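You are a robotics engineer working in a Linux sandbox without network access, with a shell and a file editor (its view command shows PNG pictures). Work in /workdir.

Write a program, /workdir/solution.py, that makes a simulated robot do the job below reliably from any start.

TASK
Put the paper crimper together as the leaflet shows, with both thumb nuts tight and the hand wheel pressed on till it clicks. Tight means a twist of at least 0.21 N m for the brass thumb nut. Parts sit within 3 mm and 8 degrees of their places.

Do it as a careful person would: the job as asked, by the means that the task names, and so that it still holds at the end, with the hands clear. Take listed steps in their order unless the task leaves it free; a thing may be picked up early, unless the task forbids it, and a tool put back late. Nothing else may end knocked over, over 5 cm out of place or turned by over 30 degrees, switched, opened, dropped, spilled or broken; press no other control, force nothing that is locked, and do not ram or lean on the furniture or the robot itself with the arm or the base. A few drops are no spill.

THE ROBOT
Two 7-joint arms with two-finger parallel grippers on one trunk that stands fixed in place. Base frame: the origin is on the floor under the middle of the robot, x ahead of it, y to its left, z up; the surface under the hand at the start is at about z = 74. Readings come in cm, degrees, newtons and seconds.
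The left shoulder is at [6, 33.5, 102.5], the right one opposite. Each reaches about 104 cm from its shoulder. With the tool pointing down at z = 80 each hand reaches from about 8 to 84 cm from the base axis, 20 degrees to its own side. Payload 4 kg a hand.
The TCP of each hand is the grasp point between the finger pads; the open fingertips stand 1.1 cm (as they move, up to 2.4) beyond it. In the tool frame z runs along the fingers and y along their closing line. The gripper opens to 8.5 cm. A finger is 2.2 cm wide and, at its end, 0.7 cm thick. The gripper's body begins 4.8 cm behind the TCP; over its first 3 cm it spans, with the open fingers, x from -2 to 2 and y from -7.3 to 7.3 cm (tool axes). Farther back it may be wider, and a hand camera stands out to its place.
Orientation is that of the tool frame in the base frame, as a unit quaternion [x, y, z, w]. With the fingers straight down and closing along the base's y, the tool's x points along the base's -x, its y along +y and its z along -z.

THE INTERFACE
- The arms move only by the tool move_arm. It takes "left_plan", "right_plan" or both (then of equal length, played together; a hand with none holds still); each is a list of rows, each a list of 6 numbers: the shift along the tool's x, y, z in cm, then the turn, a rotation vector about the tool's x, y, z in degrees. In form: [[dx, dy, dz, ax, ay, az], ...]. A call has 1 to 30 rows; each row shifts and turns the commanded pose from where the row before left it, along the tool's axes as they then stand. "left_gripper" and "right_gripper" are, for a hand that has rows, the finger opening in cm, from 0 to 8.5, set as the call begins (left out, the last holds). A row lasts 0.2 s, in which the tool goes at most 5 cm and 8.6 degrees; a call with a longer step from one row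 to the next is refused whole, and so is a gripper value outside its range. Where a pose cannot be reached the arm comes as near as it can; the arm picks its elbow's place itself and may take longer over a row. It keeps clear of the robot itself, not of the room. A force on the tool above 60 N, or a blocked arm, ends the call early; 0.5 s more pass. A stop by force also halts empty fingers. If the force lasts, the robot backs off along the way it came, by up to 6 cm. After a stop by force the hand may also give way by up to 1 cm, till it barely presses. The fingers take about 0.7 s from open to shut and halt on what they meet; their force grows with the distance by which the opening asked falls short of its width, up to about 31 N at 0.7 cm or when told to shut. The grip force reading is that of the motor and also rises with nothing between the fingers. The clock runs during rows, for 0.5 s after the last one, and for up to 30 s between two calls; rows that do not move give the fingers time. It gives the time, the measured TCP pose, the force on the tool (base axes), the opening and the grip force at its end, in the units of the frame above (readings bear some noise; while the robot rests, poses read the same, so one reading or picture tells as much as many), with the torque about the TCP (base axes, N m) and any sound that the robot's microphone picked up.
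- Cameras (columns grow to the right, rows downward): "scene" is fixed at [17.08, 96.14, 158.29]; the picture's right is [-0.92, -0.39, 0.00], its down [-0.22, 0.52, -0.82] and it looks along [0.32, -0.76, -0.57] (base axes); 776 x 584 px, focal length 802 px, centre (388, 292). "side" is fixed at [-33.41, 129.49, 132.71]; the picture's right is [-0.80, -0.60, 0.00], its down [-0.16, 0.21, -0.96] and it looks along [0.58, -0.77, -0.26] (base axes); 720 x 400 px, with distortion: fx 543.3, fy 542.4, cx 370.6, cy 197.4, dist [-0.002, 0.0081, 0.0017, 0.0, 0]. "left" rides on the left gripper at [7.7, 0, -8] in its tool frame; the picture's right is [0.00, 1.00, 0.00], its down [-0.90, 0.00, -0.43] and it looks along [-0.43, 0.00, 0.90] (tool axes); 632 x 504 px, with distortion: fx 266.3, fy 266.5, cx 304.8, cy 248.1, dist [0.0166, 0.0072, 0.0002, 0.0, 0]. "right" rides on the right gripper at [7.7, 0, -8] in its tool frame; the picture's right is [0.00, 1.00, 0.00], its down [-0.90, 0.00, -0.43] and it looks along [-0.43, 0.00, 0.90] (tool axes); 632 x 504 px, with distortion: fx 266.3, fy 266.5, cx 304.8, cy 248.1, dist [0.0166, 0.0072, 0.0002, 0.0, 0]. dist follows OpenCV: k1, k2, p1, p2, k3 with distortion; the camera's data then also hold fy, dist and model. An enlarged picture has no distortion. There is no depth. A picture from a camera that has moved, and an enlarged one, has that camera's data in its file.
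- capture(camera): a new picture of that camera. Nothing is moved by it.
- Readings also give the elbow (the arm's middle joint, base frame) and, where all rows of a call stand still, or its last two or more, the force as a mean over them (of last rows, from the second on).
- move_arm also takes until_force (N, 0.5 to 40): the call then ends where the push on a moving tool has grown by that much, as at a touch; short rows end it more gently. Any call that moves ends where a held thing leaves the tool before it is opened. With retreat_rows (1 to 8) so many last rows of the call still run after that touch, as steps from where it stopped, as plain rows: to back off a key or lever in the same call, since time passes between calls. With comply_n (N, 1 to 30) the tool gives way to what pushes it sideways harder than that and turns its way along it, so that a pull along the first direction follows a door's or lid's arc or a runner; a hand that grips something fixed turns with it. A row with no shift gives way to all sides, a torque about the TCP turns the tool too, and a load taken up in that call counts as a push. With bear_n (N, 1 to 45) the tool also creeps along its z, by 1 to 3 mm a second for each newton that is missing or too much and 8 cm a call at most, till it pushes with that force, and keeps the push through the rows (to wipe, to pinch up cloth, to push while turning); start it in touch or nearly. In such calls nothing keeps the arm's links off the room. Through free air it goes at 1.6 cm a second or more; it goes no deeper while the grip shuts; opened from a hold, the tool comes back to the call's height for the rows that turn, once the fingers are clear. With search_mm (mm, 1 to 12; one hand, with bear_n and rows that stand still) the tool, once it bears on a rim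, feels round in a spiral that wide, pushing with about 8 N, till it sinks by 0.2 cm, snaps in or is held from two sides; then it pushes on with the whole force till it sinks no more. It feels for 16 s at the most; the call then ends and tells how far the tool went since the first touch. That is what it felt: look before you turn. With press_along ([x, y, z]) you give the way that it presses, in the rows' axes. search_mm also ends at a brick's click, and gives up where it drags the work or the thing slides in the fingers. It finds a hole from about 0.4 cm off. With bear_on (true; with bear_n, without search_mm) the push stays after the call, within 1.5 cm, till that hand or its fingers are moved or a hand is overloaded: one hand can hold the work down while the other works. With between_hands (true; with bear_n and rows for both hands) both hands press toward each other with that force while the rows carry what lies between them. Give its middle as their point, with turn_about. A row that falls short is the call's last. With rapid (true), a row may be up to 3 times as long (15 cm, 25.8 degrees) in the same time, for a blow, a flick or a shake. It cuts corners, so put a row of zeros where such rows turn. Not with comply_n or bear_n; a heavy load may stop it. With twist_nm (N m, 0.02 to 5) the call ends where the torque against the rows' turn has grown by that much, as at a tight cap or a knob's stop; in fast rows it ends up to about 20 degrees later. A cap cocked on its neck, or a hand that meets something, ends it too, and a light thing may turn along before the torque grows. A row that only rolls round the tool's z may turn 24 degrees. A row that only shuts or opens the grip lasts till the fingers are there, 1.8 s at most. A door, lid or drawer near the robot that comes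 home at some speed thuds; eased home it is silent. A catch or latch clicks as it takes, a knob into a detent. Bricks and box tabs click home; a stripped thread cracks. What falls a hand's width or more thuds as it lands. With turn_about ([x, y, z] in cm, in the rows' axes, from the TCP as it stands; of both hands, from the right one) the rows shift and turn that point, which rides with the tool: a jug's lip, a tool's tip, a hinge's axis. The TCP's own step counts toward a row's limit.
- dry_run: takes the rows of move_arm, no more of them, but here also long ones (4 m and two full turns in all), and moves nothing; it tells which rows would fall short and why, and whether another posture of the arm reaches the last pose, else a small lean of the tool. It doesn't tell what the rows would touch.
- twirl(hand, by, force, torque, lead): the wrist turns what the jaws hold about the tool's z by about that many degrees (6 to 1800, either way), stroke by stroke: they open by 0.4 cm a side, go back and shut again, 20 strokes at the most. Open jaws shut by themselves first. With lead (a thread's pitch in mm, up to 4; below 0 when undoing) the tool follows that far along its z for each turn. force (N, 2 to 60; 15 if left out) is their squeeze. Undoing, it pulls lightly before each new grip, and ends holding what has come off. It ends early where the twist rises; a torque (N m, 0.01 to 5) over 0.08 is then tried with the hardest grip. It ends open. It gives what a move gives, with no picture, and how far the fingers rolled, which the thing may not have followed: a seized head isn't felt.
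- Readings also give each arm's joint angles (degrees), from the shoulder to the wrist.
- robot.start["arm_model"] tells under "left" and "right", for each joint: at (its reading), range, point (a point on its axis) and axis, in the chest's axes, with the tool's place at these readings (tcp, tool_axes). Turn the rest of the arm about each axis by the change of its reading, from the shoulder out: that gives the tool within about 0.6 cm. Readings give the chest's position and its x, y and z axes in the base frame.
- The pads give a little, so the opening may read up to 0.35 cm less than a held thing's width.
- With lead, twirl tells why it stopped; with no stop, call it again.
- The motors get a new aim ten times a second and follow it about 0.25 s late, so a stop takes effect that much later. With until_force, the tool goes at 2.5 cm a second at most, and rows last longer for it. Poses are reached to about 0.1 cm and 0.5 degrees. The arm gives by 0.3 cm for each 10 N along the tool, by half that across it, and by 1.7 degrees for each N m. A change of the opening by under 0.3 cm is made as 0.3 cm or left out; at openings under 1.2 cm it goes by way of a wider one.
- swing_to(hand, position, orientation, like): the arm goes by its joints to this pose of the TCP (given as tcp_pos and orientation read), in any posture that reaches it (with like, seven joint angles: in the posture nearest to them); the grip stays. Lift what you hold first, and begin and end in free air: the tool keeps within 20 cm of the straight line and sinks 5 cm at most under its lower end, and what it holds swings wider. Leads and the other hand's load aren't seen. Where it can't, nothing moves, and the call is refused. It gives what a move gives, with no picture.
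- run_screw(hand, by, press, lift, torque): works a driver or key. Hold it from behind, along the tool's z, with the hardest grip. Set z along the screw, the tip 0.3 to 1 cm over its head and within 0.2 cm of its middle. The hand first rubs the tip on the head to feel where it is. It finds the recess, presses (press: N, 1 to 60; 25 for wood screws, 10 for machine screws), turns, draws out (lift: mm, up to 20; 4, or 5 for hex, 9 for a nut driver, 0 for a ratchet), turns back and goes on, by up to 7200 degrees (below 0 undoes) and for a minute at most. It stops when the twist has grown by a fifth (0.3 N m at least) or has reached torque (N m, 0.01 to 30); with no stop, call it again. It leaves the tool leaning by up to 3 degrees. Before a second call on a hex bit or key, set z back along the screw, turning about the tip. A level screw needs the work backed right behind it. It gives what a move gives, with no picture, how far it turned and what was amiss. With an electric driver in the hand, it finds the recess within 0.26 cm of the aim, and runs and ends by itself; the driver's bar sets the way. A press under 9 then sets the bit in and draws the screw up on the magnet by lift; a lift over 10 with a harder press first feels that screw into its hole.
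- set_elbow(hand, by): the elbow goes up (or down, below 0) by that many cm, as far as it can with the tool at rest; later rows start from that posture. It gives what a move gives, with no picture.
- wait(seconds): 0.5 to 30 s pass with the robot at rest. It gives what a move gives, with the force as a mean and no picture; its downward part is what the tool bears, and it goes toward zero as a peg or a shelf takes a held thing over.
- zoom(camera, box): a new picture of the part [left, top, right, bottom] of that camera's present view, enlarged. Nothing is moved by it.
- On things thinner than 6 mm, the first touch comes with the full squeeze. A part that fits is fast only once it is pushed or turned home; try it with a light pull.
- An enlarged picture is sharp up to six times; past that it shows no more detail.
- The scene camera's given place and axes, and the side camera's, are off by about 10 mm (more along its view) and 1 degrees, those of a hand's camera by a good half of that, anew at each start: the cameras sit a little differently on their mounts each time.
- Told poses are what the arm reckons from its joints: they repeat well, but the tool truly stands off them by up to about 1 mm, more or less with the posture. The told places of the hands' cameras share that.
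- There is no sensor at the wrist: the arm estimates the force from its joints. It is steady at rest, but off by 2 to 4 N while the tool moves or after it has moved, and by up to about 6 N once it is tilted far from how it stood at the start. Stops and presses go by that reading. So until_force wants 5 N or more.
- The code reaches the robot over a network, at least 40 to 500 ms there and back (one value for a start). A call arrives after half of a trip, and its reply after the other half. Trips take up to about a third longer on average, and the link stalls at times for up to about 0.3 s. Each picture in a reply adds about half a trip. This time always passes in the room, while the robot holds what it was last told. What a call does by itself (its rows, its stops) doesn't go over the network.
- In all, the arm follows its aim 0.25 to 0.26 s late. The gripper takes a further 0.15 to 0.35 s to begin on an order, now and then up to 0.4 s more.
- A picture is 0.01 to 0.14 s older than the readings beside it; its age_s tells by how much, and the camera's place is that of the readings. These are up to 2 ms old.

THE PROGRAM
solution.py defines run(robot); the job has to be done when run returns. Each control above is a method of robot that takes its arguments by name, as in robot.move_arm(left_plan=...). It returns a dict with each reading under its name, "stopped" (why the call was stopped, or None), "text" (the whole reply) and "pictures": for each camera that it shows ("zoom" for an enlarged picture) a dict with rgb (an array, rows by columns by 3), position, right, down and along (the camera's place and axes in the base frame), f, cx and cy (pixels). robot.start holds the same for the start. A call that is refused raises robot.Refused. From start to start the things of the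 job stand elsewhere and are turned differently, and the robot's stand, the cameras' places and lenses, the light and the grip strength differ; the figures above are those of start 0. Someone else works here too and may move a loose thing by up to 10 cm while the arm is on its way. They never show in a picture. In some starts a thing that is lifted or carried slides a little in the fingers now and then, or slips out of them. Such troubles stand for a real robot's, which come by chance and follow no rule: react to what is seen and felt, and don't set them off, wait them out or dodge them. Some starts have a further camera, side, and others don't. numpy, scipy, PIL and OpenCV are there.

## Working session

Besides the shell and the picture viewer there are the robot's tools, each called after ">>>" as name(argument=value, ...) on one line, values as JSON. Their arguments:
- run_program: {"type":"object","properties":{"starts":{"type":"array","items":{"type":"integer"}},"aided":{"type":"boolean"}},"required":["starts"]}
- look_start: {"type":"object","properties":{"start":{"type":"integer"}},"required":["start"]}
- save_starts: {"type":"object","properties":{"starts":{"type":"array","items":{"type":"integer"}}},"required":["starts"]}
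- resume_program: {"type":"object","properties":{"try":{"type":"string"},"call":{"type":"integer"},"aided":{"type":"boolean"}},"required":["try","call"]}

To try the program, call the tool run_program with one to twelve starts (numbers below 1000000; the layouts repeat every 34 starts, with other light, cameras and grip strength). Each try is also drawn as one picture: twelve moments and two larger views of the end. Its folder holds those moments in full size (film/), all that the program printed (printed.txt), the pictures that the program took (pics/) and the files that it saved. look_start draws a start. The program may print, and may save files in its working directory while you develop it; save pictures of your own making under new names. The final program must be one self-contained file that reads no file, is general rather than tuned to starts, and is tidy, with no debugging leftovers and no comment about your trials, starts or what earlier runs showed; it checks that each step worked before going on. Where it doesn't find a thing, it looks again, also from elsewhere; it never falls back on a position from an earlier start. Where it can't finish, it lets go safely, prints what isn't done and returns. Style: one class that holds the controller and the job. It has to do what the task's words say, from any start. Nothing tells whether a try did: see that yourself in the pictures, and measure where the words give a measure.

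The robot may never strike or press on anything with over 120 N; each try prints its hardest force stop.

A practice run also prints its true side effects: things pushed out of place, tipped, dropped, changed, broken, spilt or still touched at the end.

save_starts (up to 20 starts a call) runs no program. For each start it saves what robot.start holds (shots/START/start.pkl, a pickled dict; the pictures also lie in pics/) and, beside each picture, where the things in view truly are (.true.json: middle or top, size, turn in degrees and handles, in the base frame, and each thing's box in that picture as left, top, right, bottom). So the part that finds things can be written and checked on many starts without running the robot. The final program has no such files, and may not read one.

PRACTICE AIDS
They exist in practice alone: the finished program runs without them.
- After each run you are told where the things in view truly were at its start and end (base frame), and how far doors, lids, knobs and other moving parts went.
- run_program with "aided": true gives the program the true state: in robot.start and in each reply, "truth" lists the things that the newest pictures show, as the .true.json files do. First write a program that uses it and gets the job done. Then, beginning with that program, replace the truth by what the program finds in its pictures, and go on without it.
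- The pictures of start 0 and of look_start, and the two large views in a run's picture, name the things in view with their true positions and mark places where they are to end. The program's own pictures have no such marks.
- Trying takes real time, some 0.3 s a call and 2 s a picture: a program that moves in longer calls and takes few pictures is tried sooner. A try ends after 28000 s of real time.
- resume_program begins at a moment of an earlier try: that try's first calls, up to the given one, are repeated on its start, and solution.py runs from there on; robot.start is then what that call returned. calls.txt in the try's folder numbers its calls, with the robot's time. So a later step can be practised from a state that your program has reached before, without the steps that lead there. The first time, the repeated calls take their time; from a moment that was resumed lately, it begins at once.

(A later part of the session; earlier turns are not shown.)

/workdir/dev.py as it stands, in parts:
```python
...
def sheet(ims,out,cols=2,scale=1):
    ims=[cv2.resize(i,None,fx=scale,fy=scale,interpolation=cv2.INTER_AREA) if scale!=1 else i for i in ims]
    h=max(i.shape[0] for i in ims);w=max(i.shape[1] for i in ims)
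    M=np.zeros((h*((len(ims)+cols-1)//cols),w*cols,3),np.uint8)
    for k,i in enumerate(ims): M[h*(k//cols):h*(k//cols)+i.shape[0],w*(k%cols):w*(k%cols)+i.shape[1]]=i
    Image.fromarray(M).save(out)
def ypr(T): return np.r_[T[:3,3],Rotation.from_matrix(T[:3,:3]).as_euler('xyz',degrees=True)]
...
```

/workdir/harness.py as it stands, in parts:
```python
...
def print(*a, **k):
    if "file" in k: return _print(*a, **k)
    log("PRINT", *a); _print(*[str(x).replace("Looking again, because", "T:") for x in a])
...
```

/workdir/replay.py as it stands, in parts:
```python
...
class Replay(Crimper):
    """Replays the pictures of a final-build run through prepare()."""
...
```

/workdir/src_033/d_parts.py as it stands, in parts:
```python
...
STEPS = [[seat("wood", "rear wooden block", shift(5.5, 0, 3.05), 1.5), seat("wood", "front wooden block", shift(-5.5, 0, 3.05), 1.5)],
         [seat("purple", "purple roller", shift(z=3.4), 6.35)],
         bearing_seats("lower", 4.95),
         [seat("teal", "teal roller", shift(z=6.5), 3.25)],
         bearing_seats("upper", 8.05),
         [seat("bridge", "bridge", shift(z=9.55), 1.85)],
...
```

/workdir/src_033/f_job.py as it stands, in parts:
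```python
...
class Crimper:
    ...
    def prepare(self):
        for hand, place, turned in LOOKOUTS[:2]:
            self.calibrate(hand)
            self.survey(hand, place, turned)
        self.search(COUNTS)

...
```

```bash
cd /workdir; cat src/d_parts.py src/b_vision.py
```

```text
# ---------------------------------------------------------------- the crimper (x ahead, y along the rollers)

TABLE, BOARD = 74.0, 0.9
PLATE, SIDES = np.array([8, 9.3]), (1, -1)


def frame_shape():
    solids = [box((-8, 8), (-9.3, 9.3), (0, 1.35), 0.1)]
    for side in SIDES:
        solids += [rod((-1.52 * side, 6.7 * side, 9), (-1.52 * side, 6.7 * side, 11), 0.3),
                   box((-0.8, 0.8), (6 * side, 7.4 * side), (1, 2.8), 0.08)]
        for face in SIDES:
            solids += [box((0.64 * face, 2.39 * face), (6 * side, 7.4 * side), (1, 9.17), 0.08),
                       box((0.8 * face, 2.39 * face), (5.5 * side, 6.1 * side), (1, 3.45), 0.08),
                       rod((5.5 * face, 3 * side, 1), (5.5 * face, 3 * side, 2.75), 0.3)]
    return shape(solids)


def board_shape():
    """The board round the frame, with the holders of bridge, rollers and wheel."""
    solids = [box((-9.5, 18.5), (-36, 36), (-3, 0))]
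    for side in SIDES:
        solids += [box((4.3, 9.7), 23.5 + side * np.array([4.55, 5.45]), (0, 1)),
                   box((3.9, 7.1), -30.9 + side * np.array([1.0, 1.5]), (0, 1.5))]
        for middle in (23.5, -22.5):
            ys = middle + side * np.array([6.4, 7.2])
            solids += [box(14.3 + face * np.array([0.65, 1.45]), ys, (0, 2.5)) for face in SIDES]
    return shape(solids)


def roller_shape(stub):
    solids = [rod((0, -5.4, 0), (0, 5.4, 0), 1.5), rod((0, -9.4 if stub else -9, 0), (0, 9, 0), 0.6)]
    return shape(solids + [rod((0, -11.2, 0), (0, -9, 0), 0.39)] * stub)


FORMS = dict(
    table=shape([box((0, 200), (-200, 200), (TABLE - 10, TABLE))], step=100),
    leaflet=shape([box((0, 1), (-25, 25), (0, 32))], step=1.5),
    frame=frame_shape(), board=board_shape(), purple=roller_shape(False), teal=roller_shape(True),
    wood=shape([box((-2.1, 2.1), (-4.8, 4.8), (-1.7, 1.7))],
               [((0, 3 * side, 1.7 * face), face * EZ, 0.36) for side in SIDES for face in SIDES]),
    bearing=shape([box((-half, half), ys, (-0.95, 0.95), 0.05)
                   for half, ys in ((1.1, (0.075, 1.85)), (0.59, (-1.5, 0.1)), (1.1, (-1.85, -1.47)))], step=0.2),
    bridge=shape([box((-2.4, 2.4), (-8, 8), (-0.4, 0.4))],
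                 [((-1.52 * side, 6.7 * side, 0.4 * face), face * EZ, 0.38) for side in SIDES for face in SIDES]),
    nut=shape([rod((0, 0, -0.35), (0, 0, 0.75), 1.4, 12), rod((0, 0, -0.75), (0, 0, -0.3), 0.69)],
              [((0, 0, 0.75 * face), face * EZ, 0.33) for face in SIDES], 0.2),
    wheel=shape([rod((0, -0.9, 0), (0, 0.9, 0), 2.2)], [((0, 0.9 * face, 0), face * EY, 0.425) for face in SIDES], 0.25))

LYING, ON_SIDE, ON_END = np.eye(4), turn(EY, 90), turn(EX, 90)

# The ways that each part can rest: its attitude, the turn about the upright after which it looks the same,
# and how many regrasps it is from the rest out of which it goes to its seat.
RESTS = dict(
    frame=[(LYING, 180, 0)], purple=[(LYING, 180, 0)], teal=[(LYING, 360, 0)],
    bridge=[(LYING, 180, 0), (turn(EY, 180), 180, 1)],
    wood=[(LYING, 180, 0), (ON_SIDE, 180, 2), (ON_END, 180, 1)],
    nut=[(LYING, 30, 0), (turn(EX, 180), 30, 2), (ON_END, 360, 1)],
    bearing=[(LYING, 360, 0), (ON_SIDE, 360, 1), (ON_END, 180, 1), (inverse(ON_END), 180, 1)],
    wheel=[(LYING, 180, 1), (ON_END, 1, 0)])

# Colours as logarithms of red / green, blue / green and green, less those of the mat: mean and spread.
TINTS = dict(
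    mat=((0, 0, -0.1), (0.02, 0.025, 0.35)), table=((0.2, -0.265, 0.15), (0.025, 0.045, 0.35)),
    frame=((0.09, -0.11, 0.3), (0.03, 0.04, 0.35)), bridge=((0.065, -0.05, 0.4), (0.03, 0.035, 0.35)),
    wood=((0.3, -0.39, -0.05), (0.04, 0.06, 0.4)), nut=((0.25, -0.78, -0.1), (0.1, 0.16, 0.55)),
    bearing=((0.07, -0.005, -0.9), (0.025, 0.04, 0.45)), wheel=((1.05, -0.07, -1), (0.25, 0.12, 0.5)),
    purple=((0.35, 0.52, -0.55), (0.1, 0.15, 0.5)), teal=((-0.78, 0, -0.1), (0.25, 0.08, 0.5)))
GLINTING = ("nut", "bridge", "frame")

COUNTS = dict(purple=1, teal=1, bridge=1, wheel=1, wood=2, bearing=4, nut=2)
HOLDERS = dict(purple=shift(14.3, 23.5, 1.8), teal=shift(14.3, -22.5, 1.8), bridge=shift(7, 23.5, 1.4), wheel=shift(5.5, -30.9, 2.2))
LEAFLET = shift(22.5, 0, -BOARD) @ turn(EY, 27)


def seat(kind, name, T, entry, way=EZ, rest=0.0):
    """A part's place in the frame. It comes from the side of way, meets the frame at the distance entry and slides on to rest."""
    return Record(kind=kind, name=name, T=T, entry=entry, way=way, rest=rest)


def bearing_seats(level, height):
    return [seat("bearing", f"{level} {name} bearing block", turn(EZ, yaw) @ shift(0, 7.4, height), 10.1 - height)
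            for name, yaw in (("left", 0), ("right", 180))]


STEPS = [[seat("wood", "rear wooden block", shift(5.5, 0, 3.05), 1.5), seat("wood", "front wooden block", shift(-5.5, 0, 3.05), 1.5)],
         [seat("purple", "purple roller", shift(z=3.4), 6.35)],
         bearing_seats("lower", 4.95),
         [seat("teal", "teal roller", shift(z=6.5), 3.25)],
         bearing_seats("upper", 8.05),
         [seat("bridge", "bridge", shift(z=9.55), 1.85)],
         [seat("nut", "left thumb nut", shift(-1.52, 6.7, 10.7), 1.05, rest=0.55),
          seat("nut", "right thumb nut", shift(1.52, -6.7, 10.7), 1.05, rest=0.55)],
         [seat("wheel", "hand wheel", shift(0, -10.3, 6.5), 1.8, -EY, 0.2)]]


def turns(axis, step, flip=None):
    """All turns about an axis in such steps, and the same after a half turn about the axis flip."""
    ways = [turn(axis, angle) for angle in np.arange(0, 360, step)]
    return np.array(ways + [way @ turn(flip, 180) for way in ways if flip is not None])


SYMMETRIES = dict(wood=turns(EZ, 180, EY), purple=turns(EY, 5, EZ), teal=turns(EY, 5), bearing=turns(EY, 180),
                  bridge=turns(EZ, 180), nut=turns(EZ, 30), wheel=turns(EY, 7.5, EZ))


def nearest_rest(kind, poses):
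    """For poses of a part: their tilt from the nearest way to rest, and how many regrasps that way needs."""
    cosines = np.array([(poses[..., 2, :3] @ (rest @ SYMMETRIES[kind])[:, 2, :3].T).max(-1) for rest, _, _ in RESTS[kind]])
    return np.degrees(np.arccos(np.clip(cosines.max(0), -1, 1))), np.array([rest[2] for rest in RESTS[kind]])[cosines.argmax(0)]


def pinch(width, face, offsets, depths, across=EX, middle=(0, 0, 0), most=180):
    """Two faces to grip, and the ways to do so: slanted by up to most, shifted along them, the tips so deep past their middle."""
    base = pointing_down(middle, 0 if across is EY else 90)
    return Record(width=width, face=face, offsets=offsets, depths=depths, most=most, T=ON_SIDE @ base if across is EZ else base)


ROLLER_PINCH = pinch(3.0, (5.4, 0.6), (0, -1.2, 1.2, -2.4, 2.4), (0.6, 0.9, 1.2), most=30)
PINCHES = dict(
    wood=[pinch(4.2, (4.8, 1.7), (0, -1.2, 1.2, -2.4, 2.4), (-0.6, 0, 0.6, 1.2)),
          pinch(3.4, (4.8, 2.1), (0,), (-0.6, 0.3, 1.2), EZ)],
    purple=[ROLLER_PINCH], teal=[ROLLER_PINCH],
    bearing=[pinch(2.2, (0.89, 0.95), np.arange(-4, 5) * 0.3, (-0.1, 0.25, 0.6, 0.9), middle=(0, 0.96, 0)),
             pinch(3.7, (1.1, 0.95), (0, -0.5, 0.5), (-0.2, 0.1, 0.4, 0.7), EY),
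             pinch(1.9, (0.89, 1.1), (0, -0.5, 0.5), (0, 0.4, 0.8), EZ, (0, 0.96, 0))],
    bridge=[pinch(4.8, (8, 0.4), (0, -1.2, 1.2), (-0.8, -0.5, -0.2, 0.15, 0.5, 0.9))],
    nut=[pinch(2.7, (0.36, 0.55), (0, -0.5, 0.5, -0.8, 0.8), (0.15, 0.3, 0.45, 0.7), middle=(0, 0, 0.2)),
         pinch(1.5, (0.55, 0.55), (0, -0.5, 0.5), (0.2, 0.6), EZ)],
    wheel=[pinch(4.4, (0.9, 0.6), (0, -0.4, 0.4), (0.3, 0.6, 0.9, 1.2))])
SHAFT_PINCHES = [pinch(1.2, (1.6, 0.25), (0,), (0.5, 0.8), middle=(0, 7 * side, 0), most=45) for side in SIDES]
MAKESHIFT_PINCHES = dict(
    purple=SHAFT_PINCHES, teal=SHAFT_PINCHES,
    bearing=[pinch(2.2, (0.19, 0.95), (0, -0.5, 0.5), (0, 0.4, 0.8), middle=(0, -1.66, 0)),
             pinch(1.9, (0.89, 0.59), (0, -0.5, 0.5), (-0.3, 0.1, 0.5), EZ, (0, -0.96, 0))],
    bridge=[pinch(4.8, (8, 0.4), (-5, -3, 3, 5), (0.15, 0.5, 0.9), most=60), pinch(0.8, (8, 2.4), (0, -3, 3), (-1, 0), EZ)],
    wheel=[pinch(1.8, (1.5, 1.5), (0, -0.7, 0.7), (-0.7, 0, 0.7), EY)])


@cache
def grasps(kind, makeshift=False):
    """The ways to hold a part: poses of the tool in the part's axes, with their widths and how poor the hold is."""
    found = []
    for faces in PINCHES[kind] + MAKESHIFT_PINCHES.get(kind, []) * makeshift:
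        tip, hand, rows = fingertip(faces.width), gripper(faces.width + 0.4), []
        grid = np.array([(x, 0, z) for x, z in product(*(np.linspace(-half, half, int(half / 0.06)) for half in faces.face))])
        for slant, heading, aside, depth in product(np.arange(-172.5, 181, 7.5), (0, 180), faces.offsets, faces.depths):
            T = turn(EY, slant) @ turn(EZ, heading) @ shift(aside, 0, depth - tip)
            local = apply(inverse(T), grid)
            touched = grid[(np.abs(local[:, 0]) < 1.1) & (local[:, 2] < tip - 0.05) & (local[:, 2] > tip - 3.75)]
            if abs(slant) <= faces.most and len(touched) > 3:
                rows.append((faces.T @ T, len(touched), np.linalg.norm(apply(faces.T, touched.mean(0))), aside))
        fullest = np.percentile([row[1] for row in rows], 80)
        for T, area, lever, aside in rows:
            if area > 0.14 * fullest and distance(hand.bodies, apply(inverse(T), FORMS[kind].skin)).min() > 0.1:
                found.append((T, faces.width, 0.4 * max(fullest / area - 1, 0) + (lever / 2.2) ** 2 + 0.1 * abs(aside)))
    poses, widths, costs = map(np.array, zip(*found))
    return Record(poses=poses, widths=widths, costs=costs)


# ---------------------------------------------------------------- fitting shapes to pictures

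def project(view, points):
    local = apply(inverse(view.camera), points)
    return local[..., :2] / np.maximum(local[..., 2:], 1e-3) * view.f + view.centre


def cast(view, pixels, height):
    """Where the rays through pixels meet the level plane at that height."""
    rays = np.c_[(np.atleast_2d(pixels) - view.centre) / view.f, np.ones(len(np.atleast_2d(pixels)))]
    rays = rays @ view.camera[:3, :3].T
    return view.camera[:3, 3] + rays * ((height - view.camera[2, 3]) / np.minimum(rays[:, 2:], -1e-3))


def sample(image, pixels):
    flat = pixels.reshape(len(pixels), -1, 2).astype(np.float32)
    values = cv2.remap(image, flat, None, cv2.INTER_LINEAR, borderMode=cv2.BORDER_REPLICATE)
    return values.reshape(pixels.shape[:-1] + image.shape[2:])


def outline(form, T, view, blockers=None, most=2000):
    """The points of a shape's edges that a view shows, with their outward directions in the picture."""
    eye = apply(inverse(T), view.camera[:3, 3])
    P, tangent, A, B, rounding = np.split(form.marks, [3, 6, 9, 12], axis=1)
    ray = unit(eye - P)
    facing = np.c_[dot(A, ray), dot(B, ray)]
    rim = facing.min(1) < 0
    across = unit(np.cross(tangent, ray))
    across *= np.sign(dot(across, A + B))[:, None]
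    P = P + rounding * (np.where(rim[:, None], across, unit(A + B)) - A - B)
    sharp = (dot(A, B) < 0.5) | (dot(A, B) > 0.999)
    keep = (facing.max(1) > 0.02) & (rim | sharp & (facing.min(1) > 0.06))
    rows = [np.c_[P, tangent, across, rim][keep]]
    for solid in form.solids:
        if solid.kind == "rod" and not solid.sides:
            toward = eye - solid.start - solid.axis * ((eye - solid.start) @ solid.axis)
            c = min(solid.radius / np.linalg.norm(toward), 1.0)
            line = line_marks(solid.start, solid.end, EZ, EZ, 0, form.step)[:, :6]
            for side in (-1, 1):
                out = c * unit(toward) + side * np.sqrt(1 - c * c) * np.cross(solid.axis, unit(toward))
                rows.append(np.c_[line[:, :3] + solid.radius * out, line[:, 3:], np.tile([*out, 1], (len(line), 1))])
    rows = np.concatenate(rows)
    rows = rows[::len(rows) // most + 1]
    rows = rows[~hidden(form.core, rows[:, :3], eye)]
    points = apply(T, rows[:, :3])
    pixels = project(view, points)
    along = project(view, apply(T, rows[:, :3] + 0.01 * rows[:, 3:6])) - pixels
    outward = project(view, apply(T, rows[:, :3] + 0.01 * rows[:, 6:9])) - pixels
    normals = unit(along[:, ::-1] * [1, -1])
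    normals *= np.where(dot(normals, outward) < 0, -1, 1)[:, None]
    depth = (points - view.camera[:3, 3]) @ view.camera[:3, 2]
    keep = ((pixels > 4) & (pixels < np.array(view.rgb.shape[1::-1]) - 5)).all(1) & (depth > 2)
    keep &= np.linalg.norm(along, axis=1) * depth / view.f > 0.0025
    if blockers is not None and keep.any():
        keep[keep] = ~hidden(blockers, points[keep], view.camera[:3, 3])
    return Record(points=points[keep], pixels=pixels[keep], normals=normals[keep], rim=rows[keep, 9] > 0,
                  scale=view.f / depth[keep], share=keep.sum() / max(len(keep), 1))


def match_edges(view, seen, reach):
    """For each outline point, how far along its normal (px) the likeliest edge lies, and how clear that is."""
    span = np.maximum(reach * seen.scale, 2.5)
    stride = max(1.0, span.max() / 16)
    steps = np.arange(-np.ceil(span.max() / stride) - 2, np.ceil(span.max() / stride) + 3) * stride
    sideways = seen.normals[:, ::-1] * [1, -1] * np.clip(0.05 * seen.scale, 0.8, 3)[:, None]
    grid = (seen.pixels[:, None, None] + steps[None, :, None, None] * seen.normals[:, None, None]
            + np.arange(-2, 3)[None, None, :, None] * sideways[:, None, None])
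    profile = sample(view.smooth, grid).mean(2)
    slope = np.linalg.norm(profile[:, 2:] - profile[:, :-2], axis=2)
    left, middle, right = slope[:, :-2], slope[:, 1:-1], slope[:, 2:]
    place = steps[2:-2] + stride * 0.5 * (right - left) / np.maximum(2 * middle - left - right, 1e-6)
    clarity = np.where((middle >= left) & (middle > right), middle / (middle + 0.05), 0)
    merit = clarity ** 2 * np.exp(-0.5 * (place / (0.7 * span[:, None])) ** 2)
    best = (np.arange(len(merit)), merit.argmax(1))
    return np.where(merit[best] > 0, place[best], 0), np.where(merit[best] > 0, clarity[best], 0), span


def edge_equations(form, T, view, reach):
    """Weighted equations (cm) that pull a shape's outline onto a picture's edges: rows of place, pull, miss and agreement."""
    seen = outline(form, T, view, view.blockers)
    if len(seen.points) < 6:
        return np.zeros((0, 8))
    miss, clarity, span = match_edges(view, seen, reach)
    local = apply(inverse(view.camera), seen.points)
    pull = np.c_[seen.normals, -dot(seen.normals, local[:, :2]) / local[:, 2]] @ view.camera[:3, :3].T
    weight = clarity * np.where(seen.rim, 1, 0.7) / np.sqrt(1 + (miss / (0.35 * span)) ** 2)
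    weight /= np.maximum(0.03, 0.25 * span / seen.scale)
    close = np.abs(miss) < np.maximum(1.2, 0.05 * seen.scale)
    return np.c_[seen.points, pull * weight[:, None], miss / seen.scale * weight, close * np.minimum(1, clarity / 0.5)]


def stiffness(sigmas):
    """Weights of a prior, from its spreads along three axes (cm) and about them (degrees)."""
    return np.diag(1 / (np.array(sigmas, float) * np.repeat([1, np.pi / 180], 3)) ** 2)


def fit(form, T, views, sigmas, reach, axes=np.eye(3)):
    """Refine a pose on the edges in some pictures. Gives it with the share of its edges that they bear out."""
    spin = np.kron(np.eye(2), axes)
    prior, guess = spin @ stiffness(sigmas) @ spin.T, T
    for width in np.r_[np.geomspace(reach, min(reach, 0.08), 7), 0.06, 0.06]:
        rows = np.concatenate([edge_equations(form, T, view, width) for view in views])
        if not len(rows):
            return T, 0.0
        J = np.c_[rows[:, 3:6], np.cross(rows[:, :3] - T[:3, 3], rows[:, 3:6])]
        damping = stiffness([width] * 3 + [40 * width] * 3)
        T = nudged(T, np.linalg.solve(prior + damping + J.T @ J, prior @ offset(T, guess) + J.T @ rows[:, 6]))
    return T, float(rows[:, 7].mean())


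def make_view(picture, correction=np.eye(4)):
    axes = Rotation.from_matrix(np.array([picture["right"], picture["down"], picture["along"]]).T).as_matrix()
    told, rgb = pose(picture["position"], axes), np.asarray(picture["rgb"], np.float32)
    logs = np.log(cv2.GaussianBlur(rgb, (0, 0), 1.5) + 4)
    return Record(told=told, camera=told @ correction, f=picture["f"], centre=np.array([picture["cx"], picture["cy"]]) - 0.5,
                  rgb=rgb, smooth=cv2.GaussianBlur(np.sqrt(rgb / 255), (0, 0), 0.8),
                  tint=logs[..., [0, 2, 1]] - logs[..., 1:2] * np.float32([1, 1, 0]))
```

```bash
cd /workdir; cat dev.py replay.py t32.py t33.py; cat build.py; ls runs | tail -30; ls runs/035_start23135; sed -n 225,275p runs/035_start23135/calls.txt | cut -c1-200
```

```text
import sys,pickle,glob,json,os
import numpy as np
np.set_printoptions(precision=3,suppress=True,linewidth=200)
from PIL import Image
for _f in sorted(glob.glob('/workdir/src/*.py')): exec(compile(open(_f).read(),_f,'exec'))
def draw(view,items,scale=1):
    im=view.rgb.astype(np.uint8); im=cv2.resize(im,None,fx=scale,fy=scale,interpolation=cv2.INTER_CUBIC) if scale!=1 else im
    for it in items:
        s=outline(it[0],it[1],view,it[2] if len(it)>2 else None)
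        if len(s.points)<1: continue
        miss,cl,_=match_edges(view,s,0.06)
        ok=(np.abs(miss)<np.maximum(1.2,0.05*s.scale))&(cl>.25)
        for p,o in zip(s.pixels,ok): cv2.circle(im,tuple(np.round(((p+.5)*scale-.5)*16).astype(int)),20,(0,255,0) if o else (255,0,0),-1,cv2.LINE_AA,4)
    return im
def sheet(ims,out,cols=2,scale=1):
    ims=[cv2.resize(i,None,fx=scale,fy=scale,interpolation=cv2.INTER_AREA) if scale!=1 else i for i in ims]
    h=max(i.shape[0] for i in ims);w=max(i.shape[1] for i in ims)
    M=np.zeros((h*((len(ims)+cols-1)//cols),w*cols,3),np.uint8)
    for k,i in enumerate(ims): M[h*(k//cols):h*(k//cols)+i.shape[0],w*(k%cols):w*(k%cols)+i.shape[1]]=i
    Image.fromarray(M).save(out)
def ypr(T): return np.r_[T[:3,3],Rotation.from_matrix(T[:3,:3]).as_euler('xyz',degrees=True)]
def escore(form,T,view,bl=None):
    s=outline(form,T,view,bl)
    if len(s.points)<3: return np.zeros(0)
    g=np.linalg.norm(sample(view.smooth,s.pixels+s.normals)-sample(view.smooth,s.pixels-s.normals),axis=1)
    return np.sqrt(g)
def tune(make,D,free,views,Ts,rounds=4,span=0.25,sig=(1,1,1,5,5,5)):
    for it in range(rounds):
        F=make(D)
        for i,v in enumerate(views): Ts[i],q=fit(F,Ts[i],[(v,None)],sig,0.3 if it<2 else .15)
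        for k in free:
            xs=D[k]+np.linspace(-1,1,13)*span*(0.3 if k[0]=='r' else 1)
            sc=[]
            for x in xs:
                F=make({**D,k:x}); sc.append(np.concatenate([escore(F,T,v) for v,T in zip(views,Ts)]).mean())
            sc=np.convolve(np.pad(sc,1,'edge'),[.25,.5,.25],'valid'); D[k]=round(float(xs[np.argmax(sc)]),3)
        span*=0.6
        print(it,D,flush=True)
    F=make(D)
    for i,v in enumerate(views):
        Ts[i],q=fit(F,Ts[i],[(v,None)],sig,.15); print(ypr(Ts[i]),round(q,2))
    return F
def loadpic(path,corr=np.eye(4)):
    c=json.load(open(path[:-4]+'.json')); c['rgb']=np.array(Image.open(path).convert('RGB')); return make_view(c,corr)
class FakeRobot:
    Refused=KeyError
    def __init__(s,start,pic): s.start,s.pic=start,pic
    def zoom(s,**k): return {'pictures':{'zoom':s.pic}}
def rundir(r): return r if '/' in r else glob.glob(f'/workdir/runs/{r}*')[0]
def load_look(r,n):
    d=rundir(r); looks=sorted(glob.glob(d+'/look_*.pkl')); pics=sorted(glob.glob(d+'/pics/*_zoom.png'),key=lambda f:int(os.path.basename(f).split('_')[0]))[-len(looks):]
    i=looks.index(f'{d}/look_{n:04d}.pkl'); snap,state,hand,a,k=pickle.load(open(looks[i],'rb'))
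    c=json.load(open(pics[i][:-4]+'.json')); c['rgb']=np.array(Image.open(pics[i]).convert('RGB'))
    job=Crimper(FakeRobot(state,c)); job.__dict__.update({k:v for k,v in pickle.loads(snap).items() if k[0]!='_'})
    a=[next((p for p in job.parts if np.allclose(p.T,x.T)),None) if isinstance(x,Record) else x for x in a]
    job.args=a
    return job,hand,job.look(hand,*a,**k)
from dev import *
class Replay(Crimper):
    """Replays the pictures of a final-build run through prepare()."""
    def __init__(s,d):
        s.d=rundir(d); s.pics=sorted(glob.glob(s.d+'/pics/*_zoom.png'),key=lambda f:int(os.path.basename(f).split('_')[0])); s.i=0
        s.correction={h:np.eye(4) for h in SHOULDER}; s.mat={}; s.parked=set(); s.frame=s.board=s.held=None; s.lookouts=LOOKOUTS
        s.shortfalls=[]; s.parts,s.filled,s.mishaps,s.decoys,s.hunches=[],[],[],[],[]
    def look_from(s,hand,*a,**k):
        f=s.pics[s.i]; s.i+=1
        view=loadpic(f,s.correction[hand]); view.mat=s.mat.setdefault(hand,mat_tint(view)); view.file=f
        view.hand=placed(gripper(8.5).in_sight,view.told@inverse(MOUNT),0.1)
        view.on_mat=0 if s.board is None else mat_mask(view,s.board); s.block(view); s.view=view
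        return view
    def admit(s,kind,T,sure):
        print('  admit',os.path.basename(s.view.file),kind,ypr(T),round(sure,2)); super().admit(kind,T,sure)
from replay import *
import io,contextlib
j=Replay('031_start32')
with contextlib.redirect_stdout(io.StringIO()): j.prepare()
print(ypr(j.frame))
j.filled=[s for st in STEPS[:6] for s in st]+[STEPS[6][0]]
j.parts=[p for p in j.parts if p.kind=='wheel' or (p.kind=='nut' and p.T[1,3]<-31)]
for p in j.parts: print(p.kind,ypr(p.T))
j.parked={'right'}; j.heard=''
m=j.choose(j.vacant(STEPS[6]))
G=m.part.T@m.pick
print(m.hand,m.cost,m.goal.seat.name,ypr(G),posture(m.hand,G),'wrist',wrist_of(G),'right wrist',wrist_of(REST['right']))
d={k:v for k,v in j.__dict__.items() if k not in('d','pics','i','view')}
open(rundir('031_start32')+'/state_0304.pkl','wb').write(pickle.dumps(d))
from dev import *
rows=[];rest=[]
for f in glob.glob('runs/01[5-9]*/look_*.pkl')+glob.glob('runs/02*/look_*.pkl'):
    try: snap,st,hand,a,k=pickle.load(open(f,'rb'))
    except Exception as e: continue
    T={h:pose(st[h+'_tcp_pos'],Rotation.from_quat(st[h+'_orientation']).as_matrix()) for h in SHOULDER}
    o=OTHER[hand]; s=1 if hand=='left' else -1
    if gap(T[o],REST[o])[0]>1: continue
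    w=wrist_of(T[hand])*[1,s,1]; e=np.array(st[o+'_elbow'])*[1,s,1]
    rows.append(np.r_[w,T[hand][:3,3]*[1,s,1],e,s])
R=np.array(rows); np.save('arms.npy',R); print(len(R))
for s in (1,-1): print('rest elbow pct',np.percentile(R[R[:,9]==s,6:9],[0,5,50,95,100],axis=0).round())
d=np.linalg.norm(R[:,:2]-[6,-33.5],axis=1)
print(np.percentile(d,[0,.1,.5,1,5,50]))
u=np.unique(R[np.argsort(d)[:60]].round(),axis=0); print(u[np.argsort(np.linalg.norm(u[:,:2]-[6,-33.5],axis=1))][:12])
u=np.unique(R[np.argsort(R[:,1])[:60]].round(),axis=0); print(u[np.argsort(u[:,1])][:12])
import sys,glob,base64
src=''.join(open(f).read() for f in sorted(glob.glob('/workdir/src/*.py')))
a=sys.argv[1:]
if a[:1]!=['final']:
    src+=open('/workdir/harness.py').read()
    if len(a)>=2 and a[0]!='-':
        st=open(glob.glob(f'/workdir/runs/{a[0]}*/state_{int(a[1]):04d}.pkl')[0],'rb').read()
        src+=f"RESUME_CALL, RESUME = {a[1]}, {base64.b64encode(st)!r}\n"
    else: src+="RESUME_CALL, RESUME = 0, None\n"
    if len(a)>2: src+=a[2]+"\n"
compile(src,'s','exec'); open('/workdir/solution.py','w').write(src)
031_start4718
031_start4821
031_start4924
031_start5027
032_start32
033_start32
034_start6832
034_start7070
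034_start7309
034_start7544
034_start7783
034_start7990
034_start8230
034_start8470
034_start8710
034_start8950
034_start9192
034_start9432
035_start20401
035_start20743
035_start21085
035_start21427
035_start21769
035_start22110
035_start22451
035_start22793
035_start23135
035_start23476
035_start23817
035_start24158
calls.txt
film
film.png
pics
printed.txt
solution.py
225 737.1 s move_arm
226 738.9 s move_arm
227 740.3 s move_arm
228 742.0 s move_arm
229 743.5 s move_arm
230 746.7 s move_arm
231 749.9 s move_arm
232 750.0 s zoom
233 750.6 s zoom
234 752.8 s move_arm
235 752.9 s zoom
236 755.8 s move_arm
237 755.9 s zoom
238 758.9 s move_arm
239 762.5 s move_arm
240 762.6 s zoom
241 778.3 s move_arm
242 778.4 s zoom
243 784.4 s move_arm
244 784.4 s zoom
245 786.1 s move_arm
246 786.9 s move_arm
247 788.9 s move_arm
248 790.5 s move_arm
249 791.9 s move_arm
250 798.5 s move_arm
251 799.9 s move_arm
252 799.9 s zoom
253 801.3 s move_arm
254 803.3 s move_arm
255 803.3 s zoom
256 805.4 s move_arm
257 805.5 s zoom
258 806.7 s move_arm
259 869.5 s twirl
260 869.5 s zoom
261 870.7 s move_arm
262 930.4 s twirl
263 930.5 s zoom
264 931.9 s move_arm
265 932.8 s move_arm
266 1005.4 s twirl
267 1005.4 s zoom
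268 1007.0 s move_arm
269 1067.5 s twirl
270 1067.6 s zoom
271 1068.8 s move_arm
272 1128.6 s twirl
273 1128.6 s zoom
274 1129.9 s move_arm
275 1189.3 s twirl
```

```bash
cd /workdir; mkdir -p v; python3 -c "
from dev import *
d='runs/035_start23135/pics/'
fs=[d+f'{n}_zoom.png' for n in (282,290,293,295,238,260)]
sheet([np.array(Image.open(f).convert('RGB')) for f in fs],'v/a.png',3,0.8)
"; cat runs/035_start23135/printed.txt | tail -20; cat harness.py
```

```text
Looking again, because the nut has left the fingers
Looking again, because the nut has left the fingers
Looking again, because the left thumb nut won't tighten
Looking again, because the left thumb nut won't tighten
Looking again, because the left thumb nut won't tighten
Looking again, because the left thumb nut won't tighten
Looking again, because the left thumb nut won't tighten
Looking again, because the left thumb nut won't tighten
Not fitted: left thumb nut, hand wheel


# ======== development harness
import pickle, base64, time, traceback
from PIL import Image
np.set_printoptions(precision=2, suppress=True, linewidth=200)
LOG = open("log.txt", "w")
def log(*a): print(*a, file=LOG, flush=True)
def ypr(T): return np.r_[T[:3,3],Rotation.from_matrix(T[:3,:3]).as_euler('xyz',degrees=True)]
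def tw(A,B): return offset(A,B)*np.repeat([1,180/np.pi],3)
class Proxy:
    def __init__(s, robot, n=0): s.r, s.n, s.start, s.Refused = robot, n, robot.start, robot.Refused
    def __getattr__(s, name):
        def call(**k):
            s.n += 1
            try: r = getattr(s.r, name)(**k)
            except s.r.Refused as e:
                log(f"  #{s.n} {name} REFUSED {e}"); raise
            h = k.get("hand") or ("left" if "left_plan" in k else "right")
            if name not in ("zoom", "capture"):
                o = {a: (len(b) if a.endswith("plan") else np.round(b, 2).tolist() if not isinstance(b, str) else b) for a, b in k.items()}
                extra = {a: b for a, b in r.items() if not a.startswith(("left_", "right_", "chest", "stopped")) and "joints allow" not in a and a not in ("text", "pictures", "clock", "stopped", "truth")}
                log(f"  #{s.n} t{r.get('clock')} {name.replace('move_arm','')} {' '.join(f'{a}={b}' for a,b in o.items()).replace('left_','l').replace('right_','r')} p{r.get(h+'_tcp_pos')}{r.get('right_tcp_pos') if 'right_plan' in k and h == 'left' else ''} j{np.round(r.get(h+'_joint angles')[:3])} F{r.get(h+'_wrist_force')} M{r.get(h+'_torque')} w{r.get(h+'_grip_width')} g{r.get(h+'_finger_force')}", (r.get("stopped") or "").replace("the force on the tool changed by as much as was asked; the commanded pose now lies on the row's line, as far along as the tool got","FORCE"), extra or "")
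            s.last = r
            return r
        return call
def draw(view, items):
    im = view.rgb.astype(np.uint8).copy()
    for form, T, bl in items:
        s = outline(form, T, view, bl)
        if len(s.points) < 1: continue
        miss, cl, _ = match_edges(view, s, 0.06)
        ok = (np.abs(miss) < np.maximum(1.2, 0.05 * s.scale)) & (cl > .25)
        for p, o in zip(s.pixels, ok): cv2.circle(im, tuple(np.round(p * 16).astype(int)), 20, (0,255,0) if o else (255,0,0), -1, cv2.LINE_AA, 4)
    return im
SEATS = {s.name: s for st in STEPS for s in st}
class Dev(Crimper):
    def snap(s):
        d = {k: v for k, v in s.__dict__.items() if k not in ("robot", "state", "view", "troubles") and k[0] != "_"}
        return pickle.dumps(d)
    def save(s, tag, items):
        im = draw(s.view, items); cv2.putText(im, f"{s.robot.n} {tag}", (5, 20), 0, 0.7, (255, 255, 0), 2)
        Image.fromarray(im).save(f"ov_{s.robot.n:04d}_{tag.split()[0]}.jpg", quality=85)
    def look(s, hand, *a, **k):
        s.view = super().look(hand, *a, **k)
        open(f"look_{s.robot.n:04d}.pkl", "wb").write(pickle.dumps((s.snap(), {k: v for k, v in s.state.items() if k.startswith(("left_", "right_"))}, hand, a, k)))
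        if s.robot.last.get("truth"): pickle.dump(s.robot.last["truth"], open(f"truth_{s.robot.n:04d}.pkl", "wb"))
        return s.view
    def survey(s, *a, **k):
        super().survey(*a, **k); log("survey", a, k, {k: s.missing(k) for k in COUNTS if s.missing(k)})
        s.save("survey", [(FORMS[p.kind], p.T, None) for p in s.parts])
    def search_round(s, kind, centre):
        t = time.process_time(); super().search_round(kind, centre)
        log(f"#{s.robot.n} search_frame {kind} at {centre[:2, 3]}", [np.round(ypr(inverse(s.frame) @ p.T), 1).tolist() for p in s.parts if p.kind == kind], f"{time.process_time()-t:.0f}s")
        s.save("frame", [(FORMS[p.kind], p.T, s.view.blockers) for p in s.parts])
    def look_again(s, hand, part, *a, **k):
        old = part.T; r = super().look_again(hand, part, *a, **k)
        log(f"#{s.robot.n} look_again", part.kind, r, ypr(part.T), "moved", tw(old, part.T))
        s.save(f"again {part.kind} {r}", [(FORMS[part.kind], part.T, s.view.blockers)]); return r
    def move_part(s, *a):
        s._tight = False; open(f"state_{s.robot.n:04d}.pkl", "wb").write(s.snap()); return super().move_part(*a)
    def choose(s, *a, **k):
        t = time.process_time(); m = super().choose(*a, **k)
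        if m:
            G = m.part.T @ m.pick; P = m.goal.T @ m.grasp if m.goal else G
            f = lambda T: '%.0f/%.0f/%.0f l%.0f' % (*posture(m.hand, T), np.degrees(np.arccos(min(1, -T[2, 2]))))
            log(f"#{s.robot.n} CHOOSE {'RESCUE ' + m.part.kind + ' play %.2f' % m.play if not m.goal else m.goal.seat.name if m.goal.seat else 'TABLE ' + m.part.kind} {m.hand} c{m.cost:.1f} w{m.width} pick {f(G)} put {f(P)} tcp {m.grasp[:3,3]} cam {P[:2,0]} {time.process_time()-t:.1f}s")
        return m
    def measure_held(s):
        old = s.held.T; v = super().measure_held(); h = s.held
        log(f"#{s.robot.n} held {h.kind} moved", tw(old, h.T))
        s._ov = (FORMS[h.kind], s.tool(h.hand) @ h.T, v.blockers); s.save(f"held {h.kind}", [s._ov]); return v
    def frame_in(s, view):
        s._F = super().frame_in(view); return s._F
    def line_up(s, goal):
        r = super().line_up(goal); s.block(s.view, frame=False)
        log(f"#{s.robot.n} line_up frame", tw(s.frame, s._F), "home", ypr(r), "off", tw(r, s.tool(s.held.hand)))
        s.save(f"held {s.held.kind}", [s._ov, (FORMS["frame"], s._F, s.view.blockers)]); return r
    def inspect(s, hand, seat):
        r = super().inspect(hand, seat); log(f"#{s.robot.n} inspect {seat.name} short {r[1]:.2f} sure {r[2]:.2f} frame", tw(s.frame, s._F))
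        s.save(f"inspect {seat.kind} {r[1]:.2f}", [(FORMS[seat.kind], pose(r[1] * seat.way) @ r[0], s.view.blockers)])
        return (r[0], 0, r[2]) if FAST and getattr(s, "_tight", 0) and seat.kind == "nut" else r
    def recover(s, *a):
        open(f"state_{s.robot.n:04d}.pkl", "wb").write(s.snap())
        s._n = s._n + 1 if getattr(s, "_f", -1) == len(s.filled) else 1; s._f = len(s.filled)
        if s._n > 4: raise KeyError("dev: too many troubles")
        super().recover(*a); log("  found", [(p.kind, np.round(ypr(inverse(s.frame) @ p.T), 1).tolist(), bool(p.seat)) for p in s.parts if p.kind == a[0][0].kind])
    def follow(s, hand, goal, opening=None):
        if s.held and s.held.hand == hand and getattr(s, "_f", -1) != len(s.filled) and (LAST > 50 or s.over_frame(goal, 2) or s.held.kind == "wheel") and RNG.random() < DROP:
            rows = rows_through([s.aim[hand], *s.route(hand, goal)], 3); k = int(RNG.integers(max(0, len(rows) - LAST), len(rows) + 1))
            if k: s.send(hand, rows[:k])
            s.send(hand, (rows[k:] + [[0.0] * 6] * 3)[:3], s.held.width + 1.2); s.send(hand, [[0.0] * 6], 0); s.aim[hand] = s.tool(hand)
            raise RuntimeError(f"dev drop {s.held.kind} {k}/{len(rows)} at {np.round(apply(inverse(s.frame), s.tool(hand)[:3, 3]))}")
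        return super().follow(hand, goal, opening)
    def twirl(s, hand, degrees, **k):
        if FAST: super().twirl(hand, 300, **k); s._tight = True; return True
        return super().twirl(hand, degrees, **k)
    def prepare(s):
        if s.frame is None:
            super().prepare(); log("frame", ypr(s.frame), [ypr(c) for c in s.correction.values()])
DROP, FAST, LAST, _print = 0, False, 99, print
def print(*a, **k):
    if "file" in k: return _print(*a, **k)
    log("PRINT", *a); _print(*[str(x).replace("Looking again, because", "T:") for x in a])
def run(robot):
    global RNG
    RNG = np.random.default_rng(int(np.asarray(robot.start["pictures"]["scene"]["rgb"], int).sum()) if "scene" in robot.start.get("pictures", {}) else 1)
    job = Dev(Proxy(robot, RESUME_CALL))
    if RESUME:
        job.__dict__.update(pickle.loads(base64.b64decode(RESUME)))
    try:
        job.run()
    except Exception:
        print(traceback.format_exc()[-260:]); log(traceback.format_exc())
    print("calls", job.robot.n, "clock", job.state["clock"], "done", len(job.filled))
```

View /workdir/v/a.png

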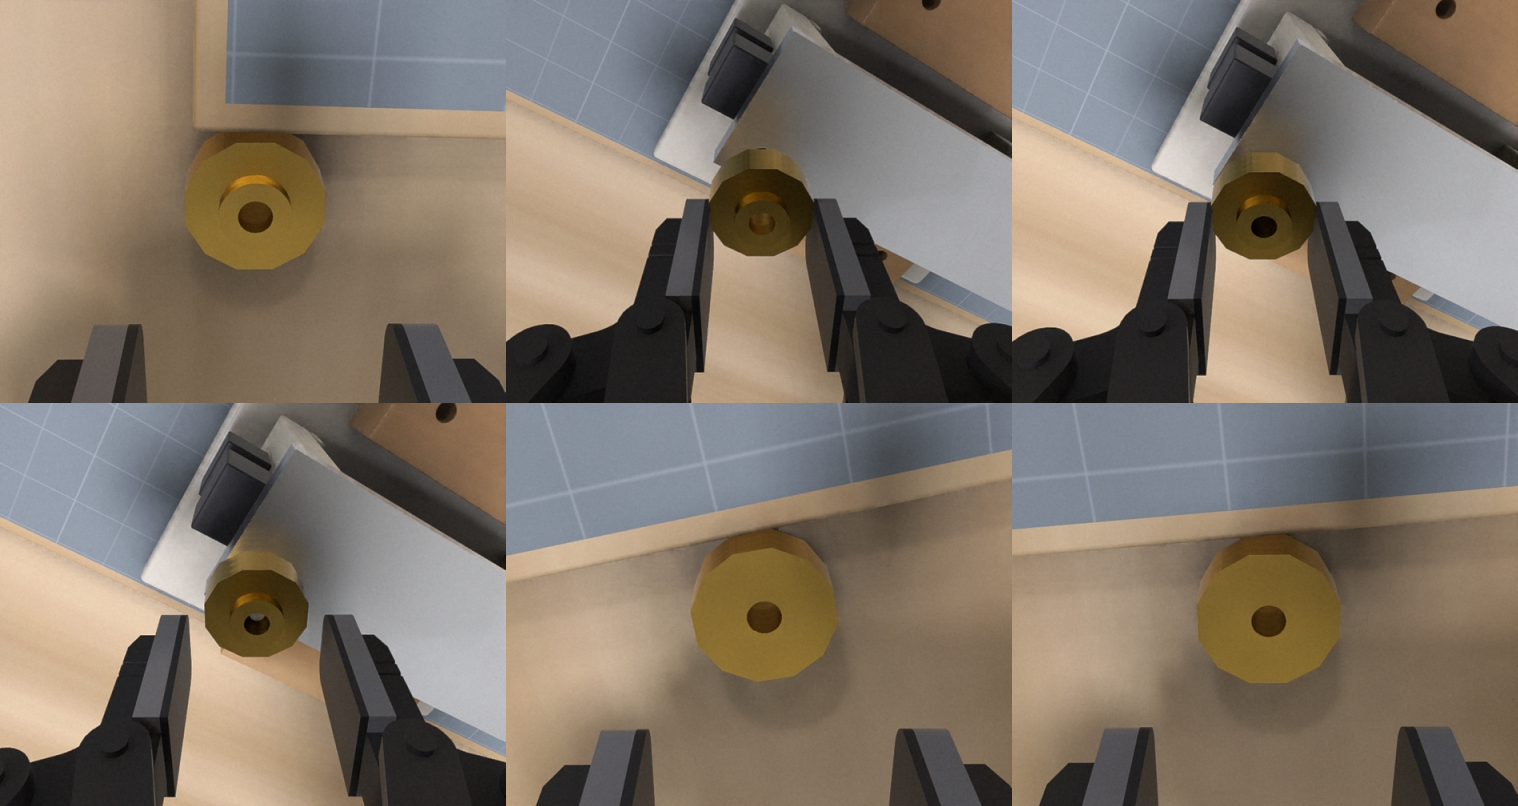

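```bash
cd /workdir; export OMP_NUM_THREADS=1 OPENBLAS_NUM_THREADS=1; cat > t34.py <<'E'
from replay import *
import io,contextlib
j=Replay('035_start23135')
with contextlib.redirect_stdout(io.StringIO()): j.prepare()
print(ypr(j.frame)); 
j.filled=[s for st in STEPS[:6] for s in st]
j.parts=[]
pickle.dump({k:v for k,v in j.__dict__.items() if k not in('d','pics','i','view')},open('j23135.pkl','wb'))
for n in range(225,300):
    for f in glob.glob(j.d+f'/pics/{n:03d}_zoom.json'):
        c=json.load(open(f)); print(n,np.round(c['position'],1),np.round(c['along'],2),round(c['f']),c.get('camera'),c.get('name'))
E
time python3 t34.py; cat runs/035_start23135/pics/282_zoom.json
```

```text
[59.449  8.475 74.921 -0.019  0.005  0.212]
226 [55.1 -3.2 95.9] [ 0.33  0.28 -0.9 ] 554 None None
230 [64.4  8.6 95.8] [-0.19 -0.38 -0.9 ] 549 None None
233 [65.1  8.1 95.7] [-0.23 -0.36 -0.9 ] 548 None None
236 [ 65.1   8.2 100.2] [-0.23 -0.36 -0.9 ] 731 None None
238 [ 57.7 -22.5  89.4] [-0.09 -0.42 -0.9 ] 980 None None
247 [ 54.1   7.3 103.3] [-0.11  0.17 -0.98] 416 None None
248 [ 54.2   7.3 103.3] [-0.11  0.17 -0.98] 827 None None
250 [ 62.1  21.6 105.7] [-0.39 -0.28 -0.88] 423 None None
252 [ 47.8   8.4 106.5] [ 0.05  0.   -1.  ] 422 None None
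255 [ 61.8  -4.2 105.9] [-0.34  0.2  -0.92] 418 None None
258 [ 59.5 -29.2 106.8] [-0.43 -0.   -0.9 ] 457 None None
260 [ 57.  -22.2  89.4] [-0.04 -0.43 -0.9 ] 975 None None
269 [ 54.    7.3 103.3] [-0.11  0.18 -0.98] 416 None None
270 [ 54.    7.3 103.4] [-0.11  0.18 -0.98] 827 None None
272 [ 62.1  21.6 105.8] [-0.39 -0.28 -0.88] 424 None None
274 [ 47.7   8.4 106.6] [ 0.05  0.   -1.  ] 423 None None
277 [ 61.8  -4.2 105.9] [-0.33  0.19 -0.92] 417 None None
280 [ 59.6 -29.2 106.8] [-0.43  0.   -0.9 ] 456 None None
282 [ 51.1 -22.2  89.3] [ 0.01 -0.43 -0.9 ] 975 None None
290 [63.8 18.6 97.4] [-0.37 -0.22 -0.9 ] 536 None None
293 [63.9 18.6 96.3] [-0.37 -0.22 -0.9 ] 536 None None
295 [63.9 18.6 96.3] [-0.37 -0.21 -0.9 ] 557 None None
299 [55.4  7.8 95.6] [ 0.15  0.41 -0.9 ] 545 None None
{"position": [51.12, -22.24, 89.32], "right": [0.9995, 0.0327, -0.0037], "down": [0.0311, -0.9011, 0.4324], "along": [0.0108, -0.4323, -0.9016], "f": 975.3, "cx": 289.6, "cy": 267.1, "age_s": 0.014}
real	0m24.005s
user	0m23.814s
sys	0m0.142s
```

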